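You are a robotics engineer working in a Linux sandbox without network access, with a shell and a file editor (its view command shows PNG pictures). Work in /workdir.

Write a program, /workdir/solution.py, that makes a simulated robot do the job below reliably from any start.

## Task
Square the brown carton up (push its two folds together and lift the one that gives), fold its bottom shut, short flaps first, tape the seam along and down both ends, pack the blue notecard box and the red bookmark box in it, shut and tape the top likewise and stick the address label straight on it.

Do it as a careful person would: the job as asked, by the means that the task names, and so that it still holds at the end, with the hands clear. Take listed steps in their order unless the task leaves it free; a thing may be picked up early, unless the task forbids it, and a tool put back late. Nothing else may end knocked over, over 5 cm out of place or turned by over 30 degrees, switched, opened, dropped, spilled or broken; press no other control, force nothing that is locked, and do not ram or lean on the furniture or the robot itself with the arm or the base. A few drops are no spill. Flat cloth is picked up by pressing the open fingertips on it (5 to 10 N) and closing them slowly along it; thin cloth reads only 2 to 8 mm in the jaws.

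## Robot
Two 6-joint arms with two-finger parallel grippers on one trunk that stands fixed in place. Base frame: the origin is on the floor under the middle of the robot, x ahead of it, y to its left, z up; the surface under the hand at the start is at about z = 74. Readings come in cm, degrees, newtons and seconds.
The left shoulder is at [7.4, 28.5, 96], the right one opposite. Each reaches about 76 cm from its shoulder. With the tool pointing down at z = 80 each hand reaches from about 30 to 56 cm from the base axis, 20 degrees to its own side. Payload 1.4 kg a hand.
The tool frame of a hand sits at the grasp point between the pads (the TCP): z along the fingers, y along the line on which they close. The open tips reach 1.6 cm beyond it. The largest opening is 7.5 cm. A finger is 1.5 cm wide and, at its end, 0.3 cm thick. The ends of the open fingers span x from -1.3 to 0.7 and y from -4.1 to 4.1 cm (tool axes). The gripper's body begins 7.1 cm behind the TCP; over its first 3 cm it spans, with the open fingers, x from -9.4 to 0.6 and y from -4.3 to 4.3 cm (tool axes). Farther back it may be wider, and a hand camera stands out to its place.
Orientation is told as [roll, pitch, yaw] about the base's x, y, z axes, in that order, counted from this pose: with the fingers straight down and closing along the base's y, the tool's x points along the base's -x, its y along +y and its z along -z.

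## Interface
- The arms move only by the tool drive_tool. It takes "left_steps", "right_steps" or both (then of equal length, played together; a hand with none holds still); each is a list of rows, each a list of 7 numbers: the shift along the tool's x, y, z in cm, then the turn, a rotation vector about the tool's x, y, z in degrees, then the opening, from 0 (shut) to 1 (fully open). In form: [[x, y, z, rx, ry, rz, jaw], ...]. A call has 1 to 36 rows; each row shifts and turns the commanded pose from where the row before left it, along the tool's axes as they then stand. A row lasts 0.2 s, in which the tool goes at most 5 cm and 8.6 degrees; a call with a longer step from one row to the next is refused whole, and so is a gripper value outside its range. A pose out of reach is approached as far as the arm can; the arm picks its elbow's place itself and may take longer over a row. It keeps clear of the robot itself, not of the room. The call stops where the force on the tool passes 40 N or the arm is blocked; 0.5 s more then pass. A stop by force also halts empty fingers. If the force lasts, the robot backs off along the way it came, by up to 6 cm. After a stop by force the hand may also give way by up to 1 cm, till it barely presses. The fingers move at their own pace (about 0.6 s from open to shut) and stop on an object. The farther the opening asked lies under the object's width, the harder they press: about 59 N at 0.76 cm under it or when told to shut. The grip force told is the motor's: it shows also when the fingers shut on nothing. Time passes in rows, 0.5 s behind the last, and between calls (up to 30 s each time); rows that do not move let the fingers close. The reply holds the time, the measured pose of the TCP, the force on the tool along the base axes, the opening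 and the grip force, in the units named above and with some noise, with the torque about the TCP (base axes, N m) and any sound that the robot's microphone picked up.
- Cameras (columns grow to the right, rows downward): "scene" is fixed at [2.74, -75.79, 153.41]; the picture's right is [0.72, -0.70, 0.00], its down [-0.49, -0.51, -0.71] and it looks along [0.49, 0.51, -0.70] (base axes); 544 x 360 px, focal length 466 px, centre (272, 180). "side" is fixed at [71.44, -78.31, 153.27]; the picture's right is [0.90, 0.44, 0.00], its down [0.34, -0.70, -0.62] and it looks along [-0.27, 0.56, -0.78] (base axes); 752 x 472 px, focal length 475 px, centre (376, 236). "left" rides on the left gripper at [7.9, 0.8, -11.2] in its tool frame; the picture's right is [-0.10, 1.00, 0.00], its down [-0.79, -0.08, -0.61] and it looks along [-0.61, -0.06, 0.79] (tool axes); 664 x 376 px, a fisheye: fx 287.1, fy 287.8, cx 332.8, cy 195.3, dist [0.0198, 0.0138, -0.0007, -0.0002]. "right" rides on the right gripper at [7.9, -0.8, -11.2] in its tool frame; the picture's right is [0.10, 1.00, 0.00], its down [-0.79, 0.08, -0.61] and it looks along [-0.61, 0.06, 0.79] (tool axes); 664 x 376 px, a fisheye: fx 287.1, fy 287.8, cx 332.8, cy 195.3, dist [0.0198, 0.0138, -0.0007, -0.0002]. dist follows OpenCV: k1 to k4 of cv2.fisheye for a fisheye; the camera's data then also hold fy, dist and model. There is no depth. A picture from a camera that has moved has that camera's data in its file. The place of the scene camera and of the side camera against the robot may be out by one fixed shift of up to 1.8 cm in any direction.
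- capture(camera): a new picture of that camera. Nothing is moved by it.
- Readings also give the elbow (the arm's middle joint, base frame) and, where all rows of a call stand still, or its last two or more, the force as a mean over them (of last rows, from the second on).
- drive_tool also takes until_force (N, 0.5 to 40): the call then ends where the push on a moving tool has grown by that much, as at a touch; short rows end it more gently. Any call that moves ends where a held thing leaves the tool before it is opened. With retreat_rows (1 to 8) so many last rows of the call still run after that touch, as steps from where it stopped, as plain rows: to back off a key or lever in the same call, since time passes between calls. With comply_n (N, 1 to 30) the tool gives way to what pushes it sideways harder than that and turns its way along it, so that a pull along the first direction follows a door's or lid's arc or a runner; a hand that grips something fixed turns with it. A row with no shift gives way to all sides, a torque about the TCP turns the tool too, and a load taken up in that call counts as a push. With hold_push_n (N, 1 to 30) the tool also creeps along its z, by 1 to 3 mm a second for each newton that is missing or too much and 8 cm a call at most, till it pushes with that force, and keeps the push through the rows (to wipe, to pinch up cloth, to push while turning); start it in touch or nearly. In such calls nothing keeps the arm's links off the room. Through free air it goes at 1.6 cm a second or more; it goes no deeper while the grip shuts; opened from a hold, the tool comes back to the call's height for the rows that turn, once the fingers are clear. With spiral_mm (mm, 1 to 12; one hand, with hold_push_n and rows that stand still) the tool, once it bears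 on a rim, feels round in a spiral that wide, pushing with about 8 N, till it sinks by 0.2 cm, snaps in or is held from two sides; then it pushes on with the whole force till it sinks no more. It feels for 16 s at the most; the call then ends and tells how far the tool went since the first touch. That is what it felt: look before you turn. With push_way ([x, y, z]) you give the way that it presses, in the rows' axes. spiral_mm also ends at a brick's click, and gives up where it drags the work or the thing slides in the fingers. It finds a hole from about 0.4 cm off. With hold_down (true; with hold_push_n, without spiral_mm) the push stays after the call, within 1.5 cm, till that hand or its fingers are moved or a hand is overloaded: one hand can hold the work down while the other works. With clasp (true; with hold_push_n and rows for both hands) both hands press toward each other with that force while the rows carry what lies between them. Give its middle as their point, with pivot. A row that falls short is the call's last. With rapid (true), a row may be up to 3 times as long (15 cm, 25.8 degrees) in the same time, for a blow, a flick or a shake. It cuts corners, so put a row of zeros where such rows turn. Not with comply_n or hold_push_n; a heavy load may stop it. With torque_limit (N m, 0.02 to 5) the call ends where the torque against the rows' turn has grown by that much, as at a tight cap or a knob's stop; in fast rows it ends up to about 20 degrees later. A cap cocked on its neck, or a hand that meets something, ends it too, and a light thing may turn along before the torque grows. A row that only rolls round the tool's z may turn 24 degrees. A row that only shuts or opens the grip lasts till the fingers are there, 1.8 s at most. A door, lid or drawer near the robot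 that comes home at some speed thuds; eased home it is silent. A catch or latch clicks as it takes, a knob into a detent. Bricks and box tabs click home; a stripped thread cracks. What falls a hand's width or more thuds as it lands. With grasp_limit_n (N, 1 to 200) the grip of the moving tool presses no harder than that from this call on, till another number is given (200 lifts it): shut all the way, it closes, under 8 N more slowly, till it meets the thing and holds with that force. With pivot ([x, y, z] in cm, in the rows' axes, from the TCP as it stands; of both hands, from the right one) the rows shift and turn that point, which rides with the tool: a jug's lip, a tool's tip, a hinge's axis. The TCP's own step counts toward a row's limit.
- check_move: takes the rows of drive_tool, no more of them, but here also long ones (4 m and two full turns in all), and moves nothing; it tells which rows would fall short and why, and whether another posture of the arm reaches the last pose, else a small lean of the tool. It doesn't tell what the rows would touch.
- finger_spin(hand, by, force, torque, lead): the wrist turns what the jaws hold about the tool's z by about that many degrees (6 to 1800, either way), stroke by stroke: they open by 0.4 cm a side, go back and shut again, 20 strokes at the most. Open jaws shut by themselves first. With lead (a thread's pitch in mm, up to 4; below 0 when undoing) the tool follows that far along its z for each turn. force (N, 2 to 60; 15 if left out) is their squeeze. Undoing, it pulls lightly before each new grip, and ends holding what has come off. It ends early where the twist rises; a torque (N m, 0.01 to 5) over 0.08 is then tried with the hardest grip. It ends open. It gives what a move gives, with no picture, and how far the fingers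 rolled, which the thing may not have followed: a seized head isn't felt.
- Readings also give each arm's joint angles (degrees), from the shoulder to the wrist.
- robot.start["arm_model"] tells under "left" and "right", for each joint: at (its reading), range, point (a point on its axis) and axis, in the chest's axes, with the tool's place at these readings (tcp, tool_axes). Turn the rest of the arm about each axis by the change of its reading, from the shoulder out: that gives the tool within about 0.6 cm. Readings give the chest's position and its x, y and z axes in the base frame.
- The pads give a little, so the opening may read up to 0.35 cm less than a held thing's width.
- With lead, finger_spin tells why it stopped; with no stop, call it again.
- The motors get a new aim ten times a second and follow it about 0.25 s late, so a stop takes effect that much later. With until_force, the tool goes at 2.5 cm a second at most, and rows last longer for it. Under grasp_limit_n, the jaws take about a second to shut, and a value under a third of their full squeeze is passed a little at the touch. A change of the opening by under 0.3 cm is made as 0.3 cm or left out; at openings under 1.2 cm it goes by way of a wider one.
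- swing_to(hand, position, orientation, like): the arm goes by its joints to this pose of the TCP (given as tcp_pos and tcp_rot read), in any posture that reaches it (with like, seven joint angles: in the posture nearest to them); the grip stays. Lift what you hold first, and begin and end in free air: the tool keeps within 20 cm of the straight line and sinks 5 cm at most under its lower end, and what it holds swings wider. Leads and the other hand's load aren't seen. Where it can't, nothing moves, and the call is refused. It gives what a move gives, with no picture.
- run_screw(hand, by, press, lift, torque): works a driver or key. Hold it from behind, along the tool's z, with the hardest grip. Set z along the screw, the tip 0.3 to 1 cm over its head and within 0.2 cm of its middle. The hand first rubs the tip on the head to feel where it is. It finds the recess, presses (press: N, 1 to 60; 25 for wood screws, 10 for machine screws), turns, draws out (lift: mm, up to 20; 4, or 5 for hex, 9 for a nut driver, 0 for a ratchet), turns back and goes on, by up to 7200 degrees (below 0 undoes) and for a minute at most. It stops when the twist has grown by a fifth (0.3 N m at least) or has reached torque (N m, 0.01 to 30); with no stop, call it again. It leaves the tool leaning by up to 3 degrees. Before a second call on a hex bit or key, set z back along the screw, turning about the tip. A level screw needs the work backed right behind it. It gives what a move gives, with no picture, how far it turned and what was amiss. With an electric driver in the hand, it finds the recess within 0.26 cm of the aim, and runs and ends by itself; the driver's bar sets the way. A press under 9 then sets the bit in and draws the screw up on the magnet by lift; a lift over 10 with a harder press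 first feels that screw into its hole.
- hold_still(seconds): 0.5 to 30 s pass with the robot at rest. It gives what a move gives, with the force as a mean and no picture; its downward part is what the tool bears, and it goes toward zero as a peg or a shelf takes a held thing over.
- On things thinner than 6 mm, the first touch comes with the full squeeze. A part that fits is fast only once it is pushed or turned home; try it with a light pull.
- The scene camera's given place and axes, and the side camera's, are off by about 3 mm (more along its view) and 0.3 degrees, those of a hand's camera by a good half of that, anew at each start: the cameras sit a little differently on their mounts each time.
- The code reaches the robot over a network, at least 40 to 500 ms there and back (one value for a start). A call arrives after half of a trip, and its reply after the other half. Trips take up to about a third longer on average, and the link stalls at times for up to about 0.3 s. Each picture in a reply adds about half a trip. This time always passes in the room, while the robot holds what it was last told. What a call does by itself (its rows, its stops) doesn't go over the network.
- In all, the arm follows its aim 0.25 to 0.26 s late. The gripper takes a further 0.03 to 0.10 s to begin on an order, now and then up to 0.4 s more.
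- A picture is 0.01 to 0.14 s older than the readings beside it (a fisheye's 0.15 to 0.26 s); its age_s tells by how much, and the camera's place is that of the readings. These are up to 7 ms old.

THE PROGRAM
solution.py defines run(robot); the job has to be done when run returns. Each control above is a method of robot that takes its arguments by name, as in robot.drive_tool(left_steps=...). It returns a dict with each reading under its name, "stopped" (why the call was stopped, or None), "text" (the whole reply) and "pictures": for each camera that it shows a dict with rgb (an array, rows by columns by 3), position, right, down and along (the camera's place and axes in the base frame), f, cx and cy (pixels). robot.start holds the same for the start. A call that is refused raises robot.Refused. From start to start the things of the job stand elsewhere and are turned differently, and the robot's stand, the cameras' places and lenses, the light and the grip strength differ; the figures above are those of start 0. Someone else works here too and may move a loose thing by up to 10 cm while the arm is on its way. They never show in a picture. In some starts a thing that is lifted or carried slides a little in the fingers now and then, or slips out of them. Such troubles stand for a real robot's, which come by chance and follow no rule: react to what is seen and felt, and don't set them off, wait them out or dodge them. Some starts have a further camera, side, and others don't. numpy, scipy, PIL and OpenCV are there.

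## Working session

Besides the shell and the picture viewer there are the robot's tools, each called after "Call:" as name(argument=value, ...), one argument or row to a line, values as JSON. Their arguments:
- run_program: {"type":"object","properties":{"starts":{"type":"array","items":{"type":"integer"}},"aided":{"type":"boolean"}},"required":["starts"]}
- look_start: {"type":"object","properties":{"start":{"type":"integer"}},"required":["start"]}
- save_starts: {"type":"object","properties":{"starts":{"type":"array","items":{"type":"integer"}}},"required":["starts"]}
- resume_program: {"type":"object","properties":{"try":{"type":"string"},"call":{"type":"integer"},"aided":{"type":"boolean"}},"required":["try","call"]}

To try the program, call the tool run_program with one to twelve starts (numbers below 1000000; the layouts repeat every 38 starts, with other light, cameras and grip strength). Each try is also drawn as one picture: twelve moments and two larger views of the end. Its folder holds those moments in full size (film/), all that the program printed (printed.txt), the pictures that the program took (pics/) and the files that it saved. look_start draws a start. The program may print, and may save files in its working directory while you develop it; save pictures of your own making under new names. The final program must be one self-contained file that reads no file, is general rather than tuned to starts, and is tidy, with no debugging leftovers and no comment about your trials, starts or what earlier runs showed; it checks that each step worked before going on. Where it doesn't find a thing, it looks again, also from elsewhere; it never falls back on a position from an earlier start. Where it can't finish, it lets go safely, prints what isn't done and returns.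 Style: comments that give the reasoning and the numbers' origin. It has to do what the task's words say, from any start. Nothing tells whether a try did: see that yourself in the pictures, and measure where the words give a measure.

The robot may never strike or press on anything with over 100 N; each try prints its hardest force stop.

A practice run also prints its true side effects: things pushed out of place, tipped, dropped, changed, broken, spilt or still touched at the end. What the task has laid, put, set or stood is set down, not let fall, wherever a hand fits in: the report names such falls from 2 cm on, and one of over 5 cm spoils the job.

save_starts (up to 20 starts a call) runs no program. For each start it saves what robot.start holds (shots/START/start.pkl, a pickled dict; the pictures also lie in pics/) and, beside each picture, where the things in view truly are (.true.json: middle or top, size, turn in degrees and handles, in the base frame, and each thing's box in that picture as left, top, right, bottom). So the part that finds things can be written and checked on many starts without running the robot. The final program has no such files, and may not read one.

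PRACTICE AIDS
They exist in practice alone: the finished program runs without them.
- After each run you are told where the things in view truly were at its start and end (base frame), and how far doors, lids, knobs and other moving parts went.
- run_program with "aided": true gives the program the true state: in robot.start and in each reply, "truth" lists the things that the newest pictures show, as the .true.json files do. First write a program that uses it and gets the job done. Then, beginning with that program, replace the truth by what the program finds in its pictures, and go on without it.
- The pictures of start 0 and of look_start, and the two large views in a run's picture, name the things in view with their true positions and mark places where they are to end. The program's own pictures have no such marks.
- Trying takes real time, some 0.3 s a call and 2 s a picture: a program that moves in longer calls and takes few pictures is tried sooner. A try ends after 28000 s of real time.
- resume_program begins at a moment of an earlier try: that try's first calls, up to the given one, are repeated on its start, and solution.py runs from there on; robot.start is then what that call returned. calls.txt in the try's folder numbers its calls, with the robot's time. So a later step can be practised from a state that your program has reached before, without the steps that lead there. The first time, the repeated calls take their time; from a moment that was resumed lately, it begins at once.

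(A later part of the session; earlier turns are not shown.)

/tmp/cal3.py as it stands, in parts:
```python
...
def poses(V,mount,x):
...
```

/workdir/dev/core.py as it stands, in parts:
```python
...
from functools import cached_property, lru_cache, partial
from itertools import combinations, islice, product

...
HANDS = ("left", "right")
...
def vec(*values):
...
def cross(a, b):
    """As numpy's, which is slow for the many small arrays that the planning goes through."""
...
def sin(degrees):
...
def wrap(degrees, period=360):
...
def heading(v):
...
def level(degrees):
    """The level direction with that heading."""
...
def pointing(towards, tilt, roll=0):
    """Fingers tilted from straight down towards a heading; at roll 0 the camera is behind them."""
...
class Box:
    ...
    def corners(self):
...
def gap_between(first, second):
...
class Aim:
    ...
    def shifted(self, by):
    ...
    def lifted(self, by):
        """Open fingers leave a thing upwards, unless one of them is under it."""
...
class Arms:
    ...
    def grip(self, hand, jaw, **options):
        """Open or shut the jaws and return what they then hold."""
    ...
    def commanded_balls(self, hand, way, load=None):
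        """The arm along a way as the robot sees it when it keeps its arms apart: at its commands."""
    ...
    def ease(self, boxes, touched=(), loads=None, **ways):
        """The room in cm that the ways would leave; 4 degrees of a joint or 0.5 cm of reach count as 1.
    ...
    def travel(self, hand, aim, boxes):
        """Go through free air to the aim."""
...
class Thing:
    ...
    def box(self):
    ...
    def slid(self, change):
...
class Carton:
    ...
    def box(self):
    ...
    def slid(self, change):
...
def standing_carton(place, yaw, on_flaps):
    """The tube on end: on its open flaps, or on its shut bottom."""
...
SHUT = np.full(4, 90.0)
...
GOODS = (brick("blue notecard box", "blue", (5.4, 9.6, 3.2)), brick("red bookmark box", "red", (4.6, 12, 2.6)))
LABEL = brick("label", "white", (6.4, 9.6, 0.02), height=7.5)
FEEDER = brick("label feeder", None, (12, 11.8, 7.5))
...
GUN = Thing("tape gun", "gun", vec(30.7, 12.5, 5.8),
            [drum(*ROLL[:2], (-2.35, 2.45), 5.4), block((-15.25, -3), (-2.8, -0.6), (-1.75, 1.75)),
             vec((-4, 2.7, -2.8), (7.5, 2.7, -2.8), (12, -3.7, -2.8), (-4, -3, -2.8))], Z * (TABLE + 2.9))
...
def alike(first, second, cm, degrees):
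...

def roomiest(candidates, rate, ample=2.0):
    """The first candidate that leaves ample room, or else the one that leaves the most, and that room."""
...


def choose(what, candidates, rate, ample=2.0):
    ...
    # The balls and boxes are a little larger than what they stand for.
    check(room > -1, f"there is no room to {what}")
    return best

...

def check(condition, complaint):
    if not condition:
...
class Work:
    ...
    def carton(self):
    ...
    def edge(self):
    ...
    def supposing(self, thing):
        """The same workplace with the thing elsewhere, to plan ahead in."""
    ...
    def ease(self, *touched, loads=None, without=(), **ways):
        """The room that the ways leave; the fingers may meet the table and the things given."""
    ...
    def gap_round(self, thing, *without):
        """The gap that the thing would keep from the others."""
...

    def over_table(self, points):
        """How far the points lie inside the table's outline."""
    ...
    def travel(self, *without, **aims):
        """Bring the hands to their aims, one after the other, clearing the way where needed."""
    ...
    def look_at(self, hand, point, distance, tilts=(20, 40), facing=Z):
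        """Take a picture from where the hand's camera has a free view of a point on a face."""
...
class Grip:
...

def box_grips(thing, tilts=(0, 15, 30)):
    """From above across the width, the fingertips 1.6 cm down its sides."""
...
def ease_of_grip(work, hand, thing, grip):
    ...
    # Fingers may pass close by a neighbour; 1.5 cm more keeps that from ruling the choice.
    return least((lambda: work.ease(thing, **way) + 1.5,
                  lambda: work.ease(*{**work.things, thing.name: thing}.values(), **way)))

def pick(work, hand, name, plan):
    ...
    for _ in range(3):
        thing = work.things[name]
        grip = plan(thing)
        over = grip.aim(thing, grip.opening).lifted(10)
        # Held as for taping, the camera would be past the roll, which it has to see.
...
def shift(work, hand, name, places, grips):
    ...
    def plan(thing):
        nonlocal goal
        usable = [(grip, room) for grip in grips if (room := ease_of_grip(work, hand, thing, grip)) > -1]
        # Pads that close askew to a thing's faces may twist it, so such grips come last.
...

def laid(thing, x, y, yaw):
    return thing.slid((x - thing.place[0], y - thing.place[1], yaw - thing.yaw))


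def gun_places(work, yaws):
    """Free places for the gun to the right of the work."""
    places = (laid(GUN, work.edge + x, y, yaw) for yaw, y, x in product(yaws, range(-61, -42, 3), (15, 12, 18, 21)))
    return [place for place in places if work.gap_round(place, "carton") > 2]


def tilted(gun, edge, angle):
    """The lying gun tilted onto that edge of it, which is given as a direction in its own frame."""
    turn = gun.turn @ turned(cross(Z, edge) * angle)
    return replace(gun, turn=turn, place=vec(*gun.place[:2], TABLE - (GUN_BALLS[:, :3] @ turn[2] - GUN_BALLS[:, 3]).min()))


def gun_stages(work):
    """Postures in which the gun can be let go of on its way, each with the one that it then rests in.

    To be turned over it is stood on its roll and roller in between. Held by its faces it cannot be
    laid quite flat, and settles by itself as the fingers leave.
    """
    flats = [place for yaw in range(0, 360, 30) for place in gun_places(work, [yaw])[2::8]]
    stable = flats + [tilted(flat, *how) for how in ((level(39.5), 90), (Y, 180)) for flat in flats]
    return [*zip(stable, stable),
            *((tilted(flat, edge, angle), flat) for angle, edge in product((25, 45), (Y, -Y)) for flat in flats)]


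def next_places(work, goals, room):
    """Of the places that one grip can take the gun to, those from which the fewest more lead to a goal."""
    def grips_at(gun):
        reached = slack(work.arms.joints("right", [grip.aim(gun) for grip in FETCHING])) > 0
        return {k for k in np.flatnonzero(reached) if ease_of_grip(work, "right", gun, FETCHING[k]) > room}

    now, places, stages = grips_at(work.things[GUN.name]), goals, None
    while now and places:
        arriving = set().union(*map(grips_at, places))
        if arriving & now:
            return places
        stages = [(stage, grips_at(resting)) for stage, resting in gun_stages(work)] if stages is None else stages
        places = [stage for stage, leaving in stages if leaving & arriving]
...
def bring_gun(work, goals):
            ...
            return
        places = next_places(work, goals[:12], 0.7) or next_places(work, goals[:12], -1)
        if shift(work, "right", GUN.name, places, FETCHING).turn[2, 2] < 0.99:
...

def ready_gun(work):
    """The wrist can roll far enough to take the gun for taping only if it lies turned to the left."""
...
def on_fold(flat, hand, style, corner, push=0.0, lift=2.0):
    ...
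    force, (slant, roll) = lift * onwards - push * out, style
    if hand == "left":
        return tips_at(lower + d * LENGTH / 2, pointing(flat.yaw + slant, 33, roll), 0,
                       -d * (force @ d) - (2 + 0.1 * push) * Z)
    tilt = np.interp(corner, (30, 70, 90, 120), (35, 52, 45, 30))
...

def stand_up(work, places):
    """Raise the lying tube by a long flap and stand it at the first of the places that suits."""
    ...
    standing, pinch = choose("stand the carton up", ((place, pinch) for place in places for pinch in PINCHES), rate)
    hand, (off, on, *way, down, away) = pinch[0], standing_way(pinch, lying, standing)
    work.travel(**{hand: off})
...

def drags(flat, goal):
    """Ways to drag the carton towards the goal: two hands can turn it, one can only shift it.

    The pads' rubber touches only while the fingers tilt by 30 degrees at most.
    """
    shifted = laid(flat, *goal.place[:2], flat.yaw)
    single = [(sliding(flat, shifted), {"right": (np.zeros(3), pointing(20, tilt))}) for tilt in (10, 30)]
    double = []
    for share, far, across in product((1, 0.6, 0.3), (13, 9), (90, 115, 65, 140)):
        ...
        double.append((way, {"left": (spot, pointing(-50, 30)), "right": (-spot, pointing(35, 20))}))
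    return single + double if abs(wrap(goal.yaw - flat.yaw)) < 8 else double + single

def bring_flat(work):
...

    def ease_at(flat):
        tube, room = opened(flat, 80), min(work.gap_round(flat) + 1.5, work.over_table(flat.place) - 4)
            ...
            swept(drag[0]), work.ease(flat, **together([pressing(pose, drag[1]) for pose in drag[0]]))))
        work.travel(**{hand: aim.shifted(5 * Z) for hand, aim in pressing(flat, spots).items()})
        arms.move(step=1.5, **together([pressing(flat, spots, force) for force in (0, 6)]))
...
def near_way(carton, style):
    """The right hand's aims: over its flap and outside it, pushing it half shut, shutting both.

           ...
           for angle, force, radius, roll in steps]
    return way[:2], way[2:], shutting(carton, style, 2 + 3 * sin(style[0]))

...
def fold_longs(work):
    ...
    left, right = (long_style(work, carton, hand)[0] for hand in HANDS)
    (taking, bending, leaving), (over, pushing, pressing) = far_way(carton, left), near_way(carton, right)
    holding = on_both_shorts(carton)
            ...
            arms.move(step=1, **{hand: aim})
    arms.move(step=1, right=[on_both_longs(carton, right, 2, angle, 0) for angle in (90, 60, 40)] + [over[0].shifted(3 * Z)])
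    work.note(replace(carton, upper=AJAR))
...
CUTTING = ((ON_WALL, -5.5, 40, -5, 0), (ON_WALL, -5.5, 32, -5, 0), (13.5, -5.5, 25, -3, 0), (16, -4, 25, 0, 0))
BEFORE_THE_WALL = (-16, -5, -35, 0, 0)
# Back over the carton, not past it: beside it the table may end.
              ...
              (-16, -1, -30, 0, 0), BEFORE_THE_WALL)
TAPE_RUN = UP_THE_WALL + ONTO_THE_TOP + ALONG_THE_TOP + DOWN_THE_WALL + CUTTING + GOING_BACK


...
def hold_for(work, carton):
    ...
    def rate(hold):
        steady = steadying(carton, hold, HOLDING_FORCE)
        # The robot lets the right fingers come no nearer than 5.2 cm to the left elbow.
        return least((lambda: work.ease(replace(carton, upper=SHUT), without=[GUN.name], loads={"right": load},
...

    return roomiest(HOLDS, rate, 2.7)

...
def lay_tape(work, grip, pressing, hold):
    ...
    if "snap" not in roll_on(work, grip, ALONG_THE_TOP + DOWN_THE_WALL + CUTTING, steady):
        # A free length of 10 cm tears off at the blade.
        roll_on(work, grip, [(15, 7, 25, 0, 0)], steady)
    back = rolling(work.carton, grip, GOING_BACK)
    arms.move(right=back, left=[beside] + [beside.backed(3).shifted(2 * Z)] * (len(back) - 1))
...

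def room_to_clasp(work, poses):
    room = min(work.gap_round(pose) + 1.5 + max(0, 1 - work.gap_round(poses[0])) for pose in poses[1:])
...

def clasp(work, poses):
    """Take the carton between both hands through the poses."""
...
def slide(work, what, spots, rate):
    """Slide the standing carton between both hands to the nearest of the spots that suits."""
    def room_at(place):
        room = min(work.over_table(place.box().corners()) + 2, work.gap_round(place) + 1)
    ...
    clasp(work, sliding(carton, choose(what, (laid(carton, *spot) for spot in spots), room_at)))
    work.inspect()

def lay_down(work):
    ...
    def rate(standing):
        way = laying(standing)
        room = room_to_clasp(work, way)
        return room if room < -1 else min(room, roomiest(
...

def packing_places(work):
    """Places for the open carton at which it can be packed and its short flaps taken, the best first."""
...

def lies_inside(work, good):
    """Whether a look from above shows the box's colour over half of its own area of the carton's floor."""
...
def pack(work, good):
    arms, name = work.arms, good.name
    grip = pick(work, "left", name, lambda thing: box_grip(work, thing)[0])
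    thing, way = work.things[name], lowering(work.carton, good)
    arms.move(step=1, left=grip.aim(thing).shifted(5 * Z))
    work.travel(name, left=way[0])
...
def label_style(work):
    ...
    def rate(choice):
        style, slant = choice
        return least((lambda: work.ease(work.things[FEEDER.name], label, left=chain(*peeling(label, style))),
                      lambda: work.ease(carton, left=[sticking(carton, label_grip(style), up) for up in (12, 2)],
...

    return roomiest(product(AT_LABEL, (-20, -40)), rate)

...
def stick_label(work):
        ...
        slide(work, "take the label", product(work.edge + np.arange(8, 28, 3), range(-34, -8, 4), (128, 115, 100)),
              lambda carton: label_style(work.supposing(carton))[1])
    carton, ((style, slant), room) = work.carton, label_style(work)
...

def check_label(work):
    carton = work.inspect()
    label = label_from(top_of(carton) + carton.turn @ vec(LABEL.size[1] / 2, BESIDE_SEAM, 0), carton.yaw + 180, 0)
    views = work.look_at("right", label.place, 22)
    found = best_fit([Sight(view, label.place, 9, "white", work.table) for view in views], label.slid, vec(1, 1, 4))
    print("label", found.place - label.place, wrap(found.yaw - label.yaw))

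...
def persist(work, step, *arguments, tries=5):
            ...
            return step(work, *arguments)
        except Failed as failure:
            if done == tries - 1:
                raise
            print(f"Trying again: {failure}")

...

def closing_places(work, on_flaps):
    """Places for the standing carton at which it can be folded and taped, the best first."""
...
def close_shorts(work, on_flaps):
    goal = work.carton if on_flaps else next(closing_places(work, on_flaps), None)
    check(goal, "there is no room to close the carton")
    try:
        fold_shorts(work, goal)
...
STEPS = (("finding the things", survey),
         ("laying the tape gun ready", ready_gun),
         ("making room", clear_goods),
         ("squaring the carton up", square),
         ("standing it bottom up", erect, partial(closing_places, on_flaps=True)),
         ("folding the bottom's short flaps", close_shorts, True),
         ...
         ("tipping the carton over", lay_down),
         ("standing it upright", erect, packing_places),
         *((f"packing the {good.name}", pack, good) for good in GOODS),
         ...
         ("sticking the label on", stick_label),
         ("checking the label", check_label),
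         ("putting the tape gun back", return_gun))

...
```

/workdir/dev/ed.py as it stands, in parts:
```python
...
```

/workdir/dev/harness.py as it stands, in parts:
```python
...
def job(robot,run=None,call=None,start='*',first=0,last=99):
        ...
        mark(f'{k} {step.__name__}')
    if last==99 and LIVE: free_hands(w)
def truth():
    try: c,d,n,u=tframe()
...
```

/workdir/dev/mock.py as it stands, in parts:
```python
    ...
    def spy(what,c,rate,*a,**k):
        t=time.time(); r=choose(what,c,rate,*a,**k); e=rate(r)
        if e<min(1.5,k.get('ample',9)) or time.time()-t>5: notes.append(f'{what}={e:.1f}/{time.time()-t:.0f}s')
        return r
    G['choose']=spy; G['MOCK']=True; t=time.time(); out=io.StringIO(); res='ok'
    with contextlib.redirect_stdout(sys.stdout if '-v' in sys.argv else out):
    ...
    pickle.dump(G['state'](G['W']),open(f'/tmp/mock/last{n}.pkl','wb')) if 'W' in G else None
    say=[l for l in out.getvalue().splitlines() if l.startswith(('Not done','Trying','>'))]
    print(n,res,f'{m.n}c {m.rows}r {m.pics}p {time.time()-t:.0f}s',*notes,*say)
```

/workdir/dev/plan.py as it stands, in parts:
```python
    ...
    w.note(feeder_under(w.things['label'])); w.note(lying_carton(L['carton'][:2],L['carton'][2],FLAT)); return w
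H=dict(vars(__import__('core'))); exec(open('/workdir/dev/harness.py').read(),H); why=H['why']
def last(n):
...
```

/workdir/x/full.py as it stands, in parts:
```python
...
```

```bash
cd /workdir && cp -r src /tmp/src_ctx15 && cat > /tmp/e.py <<'E'
from ed import *
cut('40','def roomiest(','def check(','''def laid(thing, x, y, yaw):
    return thing.slid((x - thing.place[0], y - thing.place[1], yaw - thing.yaw))


# Places and ways are rated by the room that they leave. The balls and boxes that stand for the
# arms and things are a little larger than those, so anything above this will do.
NO_ROOM = -1


def least(rooms, floor=NO_ROOM):
    """A rating gives one room or yields several; those after the first below the floor are spared."""
    room = np.inf
    for one in [rooms] if np.isscalar(rooms) else rooms:
        room = min(room, one)
        if room <= floor:
            break
    return room


def roomiest(candidates, rate, ample=2.0):
    """The first candidate that leaves ample room, or else the one that leaves the most, and that room."""
    best, most = None, -np.inf
    for candidate in candidates:
        room = least(rate(candidate), max(most, NO_ROOM))
        if room > most:
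            best, most = candidate, room
        if room >= ample:
            break
    return best, most


def choose(what, candidates, rate, ample=2.0):
    best, room = roomiest(candidates, rate, ample)
    check(room > NO_ROOM, f"there is no room to {what}")
    return best


def best_place(thing, spots, rate, ample=2.0):
    """The thing at the nearest spot (x, y, yaw) with ample room, or else near the roomiest; and that room."""
    spots = sorted(map(vec, spots), key=lambda s: np.linalg.norm(wrap(s - (*thing.place[:2], thing.yaw)) * (1, 1, 0.25)))
    nudges = np.r_[np.zeros((1, 3)), np.diag((1, 1, 3)), -np.diag((1, 1, 3))]
    for _ in range(5):
        spot, room = roomiest(spots, lambda spot: rate(laid(thing, *spot)), ample)
        spots = spot + nudges
    return laid(thing, *spot), room


def choose_place(what, thing, spots, rate):
    place, room = best_place(thing, spots, rate)
    check(room > NO_ROOM, f"there is no room to {what}")
    return place


''')
sub('40','''    def over_table(self''','''    def passage(self, poses):
        """The room that a thing keeps on its way. A tight place at the start is no reason to stay there."""
        return min(map(self.gap_round, poses[1:])) + 1.5 + max(0, 1 - self.gap_round(poses[0]))

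    def over_table(self''')
cut('50','def laid(','def gun_places','')
sub('50','''    return least((lambda: work.ease(thing, **way) + 1.5,
                  lambda: work.ease(*{**work.things, thing.name: thing}.values(), **way)))''','''    room = work.ease(thing, **way) + 1.5
    return room if room < NO_ROOM else min(room, work.ease(*{**work.things, thing.name: thing}.values(), **way))''')
sub('50','grip)) > -1]','grip)) > NO_ROOM]')
sub('50','goals[:12], -1)','goals[:12], NO_ROOM)')
sub('50','def box_grips(thing, tilts=(0, 15, 30)):','def box_grips(thing, tilts=(0, 15, 30, 45)):')
cut('50','def ready_gun(',None,'''def ready_places(work):
    """The wrist can roll far enough to take the gun for taping only if it lies turned to the left."""
    places = sorted(gun_places(work, (30, 38, 46)), key=lambda place: place.place[1])
    return [place for place in places if ease_of_grip(work, "right", place, TAPING) > 2.5]


def ready_gun(work):
    bring_gun(work, ready_places(work))


def clear_gun(work):
    """Lay the gun ready now if that takes it out of the way."""
    if any(place.place[1] < work.things[GUN.name].place[1] for place in ready_places(work)):
        ready_gun(work)


def return_gun(work):
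    bring_gun(work, [work.homes[GUN.name]])


def box_grip(work, thing, tilts=(0,)):
    return roomiest(box_grips(thing, tilts), partial(ease_of_grip, work, "left", thing))


def make_handy(work, name):
    """Move a box, where needed, to the left of the work and within reach of the upright left hand.

    One that the left hand cannot take at all is first brought nearer by the right one.
    """
    def handiness(box):
        yield box.box().corners()[:, 1].min() - 9
        yield box_grip(work, box)[1]

    def rate(place):
        yield work.over_table(place.box().corners()) + 0.5
        yield work.gap_round(place) - 1
        yield from handiness(place) if hand == "left" else [box_grip(work, place, (0, 15, 30))[1]]
        yield roomiest(grips, partial(ease_of_grip, work, hand, place))[1] + 0.5

    thing = work.things[name]
    for hand in HANDS if box_grip(work, thing, (0, 15, 30, 45))[1] > 0 else HANDS[::-1]:
        thing = work.things[name]
        grips = [grip for grip in box_grips(thing) if ease_of_grip(work, hand, thing, grip) > 0]
        if (now := least(handiness(thing))) > 2:
            return
        spots = product(work.edge + np.arange(6, 26, 3), range(-8, 40, 3), thing.yaw + np.arange(-135, 181, 45))
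        place, room = best_place(thing, spots, rate)
        if room > max(now + 0.8, 0):
            shift(work, hand, name, [place], grips)
        if hand == "left":
            break
    check(box_grip(work, work.things[name])[1] > NO_ROOM, f"there is no room to take the {name}")


def clear_goods(work):
    # The one farther left goes first, as it may be in the other's way.
    for name in sorted((good.name for good in GOODS), key=lambda name: -work.things[name].place[1]):
        make_handy(work, name)
''')
sub('50','''    thing = work.things[name]
    for hand in HANDS if box_grip(work, thing, (0, 15, 30, 45))[1] > 0 else HANDS[::-1]:''','''    for hand in ("left",) if box_grip(work, work.things[name], (0, 15, 30, 45))[1] > 0 else ("right", "left"):''')
sub('50','''        if hand == "left":
            break
''','')
cut('60','def stand_up(','    hand, (off, on','''def stand_up(work, place_for):
    """Raise the lying tube by a long flap and stand it at place_for(work, a further rating)."""
    arms, lying = work.arms, work.carton

    def pinch_for(standing):
        def rate(pinch):
            way = standing_way(pinch, lying, standing)
            # Where the flap is taken is not up to the place, so that counts only where it is tight.
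            yield 3 * work.ease(without=["carton"], **{pinch[0]: way[:3]}) + 2
            yield work.ease(without=["carton"], **{pinch[0]: way[3:]})

        return roomiest(PINCHES, rate)

    standing = place_for(work, lambda place: (work.passage(raising(lying, place)), pinch_for(place)[1]))
    pinch = pinch_for(standing)[0]
''')
cut('60','def drags(','    double = []','''def drags(flat, goal):
    """Ways to drag the carton towards the goal: one hand can only shift it, two can also turn it.

    The pads' rubber touches only while the fingers tilt by 30 degrees at most.
    """
    single = [(sliding(flat, goal), {"right": (np.zeros(3), pointing(20, tilt))}) for tilt in (10, 30)]
''')
sub('60','return single + double if abs(wrap(goal.yaw - flat.yaw)) < 8 else double + single','''if abs(wrap(goal.yaw - flat.yaw)) < 1:
        return single + double
    return double + drags(flat, laid(flat, *goal.place[:2], flat.yaw))[:2]''')
cut('60','    def ease_at(flat):','        work.travel(**{hand: aim.shifted(5 * Z) for hand, aim in pressing(flat, spots)','''    def rooms_at(flat):
        tube = opened(flat, 80)
        yield work.gap_round(flat) + 1.5
        yield work.over_table(flat.place) - 3
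        for hand in HANDS:
            yield roomiest(AT_FOLDS[hand], partial(ease_at_fold, work, flat, hand), ample=3)[1]
        yield roomiest(PINCHES, lambda pinch: work.ease(tube, **{pinch[0]: taking_long(tube, pinch)}), ample=3)[1] + 1

    def rate_goal(goal):
        yield work.passage(sliding(flat, goal)) + 1
        yield from rooms_at(goal)

    def rate_drag(drag):
        yield work.passage(drag[0]) + 1
        yield work.ease(flat, **together([pressing(pose, drag[1]) for pose in drag[0]]))

    for drags_left in range(5, -1, -1):
        flat = work.find(work.carton, work.look_at("right", work.carton.place, 38) + work.picture(*work.eyes.fixed))
        now = least(rooms_at(flat))
        if now > 0.3 * drags_left or not drags_left:
            return
        spots = product(work.edge + np.arange(6, 30, 2.5), range(-34, -8, 3), (*range(60, 125, 10), flat.yaw))
        goal, room = best_place(flat, spots, rate_goal, ample=3)
        if now > room - 0.8:
            return
        way, spots = choose("drag the carton", drags(flat, goal), rate_drag)
''')
# flaps
sub('65','''    return way[:2], way[2:], shutting(carton, style, 2 + 3 * sin(style[0]))''','''    leaving = [on_both_longs(carton, style, 2, angle, 0) for angle in (90, 60, 40)] + [way[0].shifted(3 * Z)]
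    return way[:2], way[2:], shutting(carton, style, 2 + 3 * sin(style[0])), leaving''')
sub('65','over its flap and outside it, pushing it half shut, shutting both.','over its flap and outside it, pushing it half shut, shutting both, drawing off.')
sub('65','(over, pushing, pressing) =','(over, pushing, pressing, rising) =')
sub('65','''right=[on_both_longs(carton, right, 2, angle, 0) for angle in (90, 60, 40)] + [over[0].shifted(3 * Z)])''','right=rising)')
# tape
sub('70','''BEFORE_THE_WALL = ''','''# A free length of 10 cm tears off at the blade.
TEARING = ((15, 7, 25, 0, 0),)
BEFORE_THE_WALL = ''')
sub('70','+ CUTTING + GOING_BACK\n','+ CUTTING + TEARING + GOING_BACK\n')
sub('70','''        # A free length of 10 cm tears off at the blade.
        roll_on(work, grip, [(15, 7, 25, 0, 0)], steady)''','''        roll_on(work, grip, TEARING, steady)''')
cut('70','        # The robot lets the right fingers','    return roomiest(HOLDS','''        yield work.ease(replace(carton, upper=SHUT), without=[GUN.name], loads={"right": load}, right=way, left=steady)
        # The robot lets the right fingers come no nearer than 5.2 cm to the left elbow.
        yield gap_between(arms.commanded_balls("left", [steady]), gun_arm).min() - 5.2

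''')
# turn
cut('75','def room_to_clasp','def clasp(','''def rooms_to_clasp(work, poses):
    yield work.passage(poses)
    for hand in HANDS[::-1]:
        yield clasp_style(work, hand, poses)[1]


''')
cut('75','    def room_at(place):','    work.inspect()','''    def rooms_at(place):
        yield work.over_table(place.box().corners()) + 3
        yield work.gap_round(place) + 1
        yield from rate(place)
        yield from (room + 0.5 for room in rooms_to_clasp(work, sliding(work.carton, place)))

    clasp(work, sliding(work.carton, choose_place(what, work.carton, spots, rooms_at)))
''')
cut('75','        room = room_to_clasp(work, way)','            slide(','''        yield from rooms_to_clasp(work, way)
        yield roomiest(PINCHES, lambda pinch: work.ease(way[-1], **{pinch[0]: taking_long(way[-1], pinch)}))[1]

    for enough in (1.5, 0.5):
        if least(rate(work.carton)) < enough:
''')
cut('77','def packing_places','def lies_inside','''def packing_place(work, also):
    """A place for the open carton at which it can be packed and its short flaps taken."""
    def rate(carton):
        # On its shut bottom it stands firmly even 3 cm over the table's edge.
        yield work.over_table(carton.box().corners()) + 4
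        yield work.gap_round(carton)
        for good in GOODS:
            yield work.ease(without=["carton"], left=lowering(carton, good))
            yield box_grip(work.supposing(carton), work.things[good.name])[1] + 1
        yield from (short_style(work, hand, carton, carton)[1] + 1 for hand in HANDS)
        yield from also(carton)

    spots = product(work.edge + np.arange(5, 24, 2), range(-16, 10, 2), (100, 112, 88))
    return choose_place("pack the carton", standing_carton((38, -6), 100, False), spots, rate)


''')
sub('77','''    arms, name = work.arms, good.name
''','''    arms, name = work.arms, good.name
    if box_grip(work, work.things[name])[1] < 0:
        make_handy(work, name)
''')
cut('80','        return least((lambda: work.ease(work.things[FEEDER','    return roomiest(product(AT_LABEL','''        yield work.ease(work.things[FEEDER.name], label, left=chain(*peeling(label, style)))
        yield work.ease(carton, left=[sticking(carton, label_grip(style), up) for up in (12, 2)],
                        right=dabbing(carton, slant, -3))

''')
sub('80','lambda carton: label_style(work.supposing(carton))[1])','lambda carton: [label_style(work.supposing(carton))[1]])')
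sub('80','check(room > -1,','check(room > NO_ROOM,')
cut('90','def closing_places','    except Failed as failure:\n        print(f"Looking again: {failure}")\n        free_hands(work)\n    check(work.inspect(corner=12, otherwise=[lying])','''def closing_place(work, also, on_flaps):
    """A place for the standing carton at which it can be folded and taped."""
    def rate(carton):
        shut, gun = replace(carton, upper=SHUT), {"right": TAPING.load(GUN)}
        yield 2 * work.over_table(carton.box().corners()) + 2
        yield work.gap_round(carton, GUN.name)
        yield work.ease(shut, without=[GUN.name], loads=gun, right=rolling(carton, TAPING, TAPE_RUN))
        yield work.ease(shut, right=on_both_shorts(carton)) + 1
        yield from (short_style(work, hand, carton, carton)[1] for hand in HANDS)
        yield from (long_style(work, carton, hand)[1] + 0.5 * (hand == "right") for hand in HANDS)
        yield hold_for(work, carton)[1] - 0.7
        yield from also(carton)

    spots = product(work.edge + np.arange(9, 30, 2), range(-26, -3, 2), (130, 124, 135))
    return choose_place("close the carton", standing_carton((41 if on_flaps else 44, -17), 130, on_flaps), spots, rate)


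def erect(work, place_for):
    lying = work.carton
    try:
        stand_up(work, place_for)
''')
sub('90','''    goal = work.carton if on_flaps else next(closing_places(work, on_flaps), None)
    check(goal, "there is no room to close the carton")
''','''    found = work.carton
    goal = found if on_flaps else closing_place(work, lambda place: [work.passage(sliding(found, place))], False)
''')
sub('90','partial(closing_places, on_flaps=True)','partial(closing_place, on_flaps=True)')
sub('90','erect, packing_places)','erect, packing_place)')
sub('90','("laying the tape gun ready", ready_gun)','("moving the tape gun aside", clear_gun)')
sub('00','combinations, islice, product','combinations, product')
s=open('/workdir/dev/mock.py').read()
s=s.replace("""        t=time.time(); r=choose(what,c,rate,*a,**k); e=rate(r)
        if e<min(1.5,k.get('ample',9)) or time.time()-t>5: notes.append(f'{what}={e:.1f}/{time.time()-t:.0f}s')
        return r
""","""        t=time.time(); r=choose(what,c,rate,*a,**k); e=G['least'](rate(r))
        if e<min(1.,k.get('ample',9)) or time.time()-t>8: notes.append(f'{what[:9]}={e:.1f}/{time.time()-t:.0f}s')
        return r
    bp=G['best_place']
    def spy2(thing,spots,rate,*a,**k):
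        t=time.time(); r,e=bp(thing,spots,rate,*a,**k); f=sys._getframe(1); who=f.f_locals.get('what',f.f_code.co_name)[:9]
        if e<1.5 or time.time()-t>8 or '-v' in sys.argv:
            rs=[]
            for x in rate(r):
                rs.append(x)
                if x<=-1: break
            notes.append(f'{who}@{r.place[0]:.0f},{r.place[1]:.0f},{r.yaw:.0f}={e:.1f}#{np.argmin(rs)}/{time.time()-t:.0f}s')
        return r,e
    G['best_place']=spy2
""").replace("('Not done','Trying','>')","('Not done','Trying','Looking','>')")
open('/workdir/dev/mock.py','w').write(s)
E
PYTHONPATH=dev python3 /tmp/e.py; grep -n islice src/*; python3 dev/build.py x/full.py; (python3 dev/mock.py 0 1 37 31 34 | cut -c1-330) & python3 dev/mock.py 7 29 13 32 3 | cut -c1-330; wait
```

```text
0 ok 364c 3378r 136p 25s take the @38,-22,115=0.4#5/5s
1 ok 339c 3148r 121p 17s
37 ok 348c 3217r 127p 14s
31 ok 12c 108r 6p 1s move the =0.4/0s Not done 2 making room: the left hand cannot reach [56.  5. 87.] #12
34 ok 348c 3272r 127p 16s
7 ok 357c 3356r 131p 28s take the @36,-10,128=0.4#5/8s > #17 carry blue by travel 0.5 lb36-label f@7:0.5 lb36-label@4:2.0
29 ok 378c 3543r 140p 51s bring_fla@30,-22,70=1.5#4/4s bring_fla@30,-22,70=1.5#4/3s bring_fla@30,-22,70=1.5#4/3s close the@33,-12,124=1.3#8/11s tip the c@34,-2,105=-0.5#8/7s take the @30,-14,115=0.4#5/7s
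13 ok 364c 3440r 136p 20s close the@46,-18,127=0.7#9/3s pack the @39,-5,94=0.9#2/0s close the@46,-18,130=1.0#0/3s > #17 carry blue by travel 0.3 lb39-label f@8:0.3 lb39-label@6:0.5
32 ok 348c 3264r 127p 19s bring_fla@40,-19,100=1.3#4/3s close the@46,-18,124=0.8#8/3s pack the @39,-4,91=1.4#0/0s close the@47,-17,130=1.2#9/3s
3 ok 349c 3185r 127p 24s
```

```bash
cd /workdir && cat > /tmp/e.py <<'E'
from ed import *
sub('50','over = grip.aim(thing, grip.opening).lifted(10)','over = grip.aim(thing, grip.opening).lifted(9)')
sub('50','''    for hand in ("left",) if box_grip(work, work.things[name], (0, 15, 30, 45))[1] > 0 else ("right", "left"):''','''    rooms = [roomiest(box_grips(work.things[name]), partial(ease_of_grip, work, hand, work.things[name]))[1]
             for hand in HANDS]
    for hand in ("left",) if rooms[0] > min(1, rooms[1]) else ("right", "left"):''')
sub('50','One that the left hand cannot take at all is','One that the left hand can hardly take is')
sub('90','''        yield hold_for(work, carton)[1] - 0.7
''','''        yield hold_for(work, carton)[1] - 0.7
        yield clasp_style(work, "left", [shut])[1] + 1.5 + 0.5 * (not on_flaps)
''')
E
PYTHONPATH=dev python3 /tmp/e.py; python3 dev/build.py x/full.py; cat > /workdir/dev/all.sh <<'E'
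cd /workdir
python3 dev/mock.py $(seq 0 2 37) > /tmp/m0.txt & python3 dev/mock.py $(seq 1 2 37) > /tmp/m1.txt; wait
sort -n /tmp/m0.txt /tmp/m1.txt | sed -E 's/ [0-9]+r [0-9]+p//; s/take the @[-0-9,]+=0.4#5\/[0-9]+s/LS/' | awk 'NF>4' | cut -c1-300
E
OMP_NUM_THREADS=1 bash dev/all.sh
```

```text
0 ok 366c 28s LS
5 ok 348c 29s close the@47,-13,130=1.4#8/8s close the@47,-16,130=2.0#8/10s
7 ok 357c 30s LS > #17 carry blue by travel 0.5 lb36-label f@7:0.5 lb36-label@4:2.0
12 ok 349c 23s close the@47,-13,130=1.4#8/8s
13 ok 364c 20s close the@46,-18,127=0.7#10/3s pack the @39,-5,94=0.9#2/0s close the@46,-18,130=1.0#0/3s > #17 carry blue by travel 0.3 lb39-label f@8:0.3 lb39-label@6:0.5
18 ok 350c 12s > #17 carry blue by travel 0.2 lb38-label f@9:0.2 lb38-label@7:1.3
21 ok 341c 22s close the@47,-13,130=1.4#8/9s
24 ok 358c 23s close the@47,-13,130=1.4#8/9s
25 ok 359c 31s close the@47,-13,130=1.4#8/8s close the@47,-10,135=1.8#8/9s > #27 carry blue by travel -0.1 lb36-label f@7:-0.1 lb36-label@5:0.7
27 ok 356c 19s bring_fla@35,-16,90=1.4#5/4s
29 ok 378c 53s bring_fla@30,-22,70=1.5#4/4s bring_fla@30,-22,70=1.5#4/3s bring_fla@30,-22,70=1.5#4/3s close the@33,-12,124=1.3#8/13s tip the c@34,-2,105=-0.5#8/7s LS
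31 ok 359c 23s close the@47,-13,130=1.4#8/8s
32 ok 348c 19s bring_fla@40,-19,100=1.3#4/3s close the@46,-18,124=0.8#8/3s pack the @39,-4,91=1.4#0/0s close the@47,-17,130=1.2#10/3s
```

```bash
cd /workdir && cat > /tmp/e.py <<'E'
from ed import *
cut('80','def check_label',None,'''def check_label(work):
    carton = work.inspect()
    wanted = label_from(top_of(carton) + carton.turn @ vec(LABEL.size[1] / 2, BESIDE_SEAM, 0), carton.yaw + 180, 0)
    found = work.fit(wanted, work.look_at("right", wanted.place, 22) + work.picture(*work.eyes.fixed))
    check(found and alike(found, wanted, 2, 5), "the label is not seen to lie straight on the carton")
''')
sub('90','''         ("checking the label", check_label),
         ("putting the tape gun back", return_gun))''','''         ("putting the tape gun back", return_gun),
         ("checking the label", check_label))''')
s=open('/workdir/dev/harness.py').read()
s=s.replace("    if last==99 and LIVE: free_hands(w)\n","""    if last==99 and LIVE: free_hands(w); verdict()
def verdict():
    try:
        c,d,n,u=tframe(); t=S.T['address label']; d=d*np.sign(d@level(W.carton.yaw)); p=(vec(t['centre'])+S.off-c)@np.c_[d,np.cross(Z,d),Z]
        print('> label',f1(p),f"turn{wrap(t['yaw']-heading(d)+90,180):.1f} tilt{t['tilt']} z{t['foot_top_z']}")
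    except KeyError as e: print('> no truth',e)
""")
open('/workdir/dev/harness.py','w').write(s)
E
PYTHONPATH=dev python3 /tmp/e.py; python3 dev/build.py x/full.py; python3 dev/mock.py 4; cat lg
```

```text
4 ok 349c 3192r 129p 16s
#!/bin/bash
# lg [run[:start]...]: logs, without the sounds
[ -z "$1" ] && set -- $(ls /workdir/runs | tail -1 | cut -d_ -f1)
for r in "$@"; do s=${r#*:}; [ "$s" = "$r" ] && s='*'; for d in /workdir/runs/$(printf %03d $((10#${r%:*})))_start$s; do echo "--- $(basename $d)"
sed -E 's/dz-?0.00 //; s/ th90//; s/np.float64//g; s/ [BT]:-?0,-?0,-?0,-?0//g; s/ B:90,90,90,90//; s/-0\.0([] ,])/0\1/g; s/0\.0([] ])/0\1/g; s/ gun true-believed/ g/; s/([0-9])\.([] ])/\1\2/g; s/ cpu=[0-9]+//; s/^== ([0-9]+) [a-z_]+: call ([0-9]+) t=.*/=\1@\2/; s/  +/ /g' $d/log.txt | cut -c1-200 | awk '/HEARD (rip|snap)/{next} /^=[0-9]/{h=h" "$0;next} {if(h)print h;h="";print} END{if(h)print h}'; done; done
```

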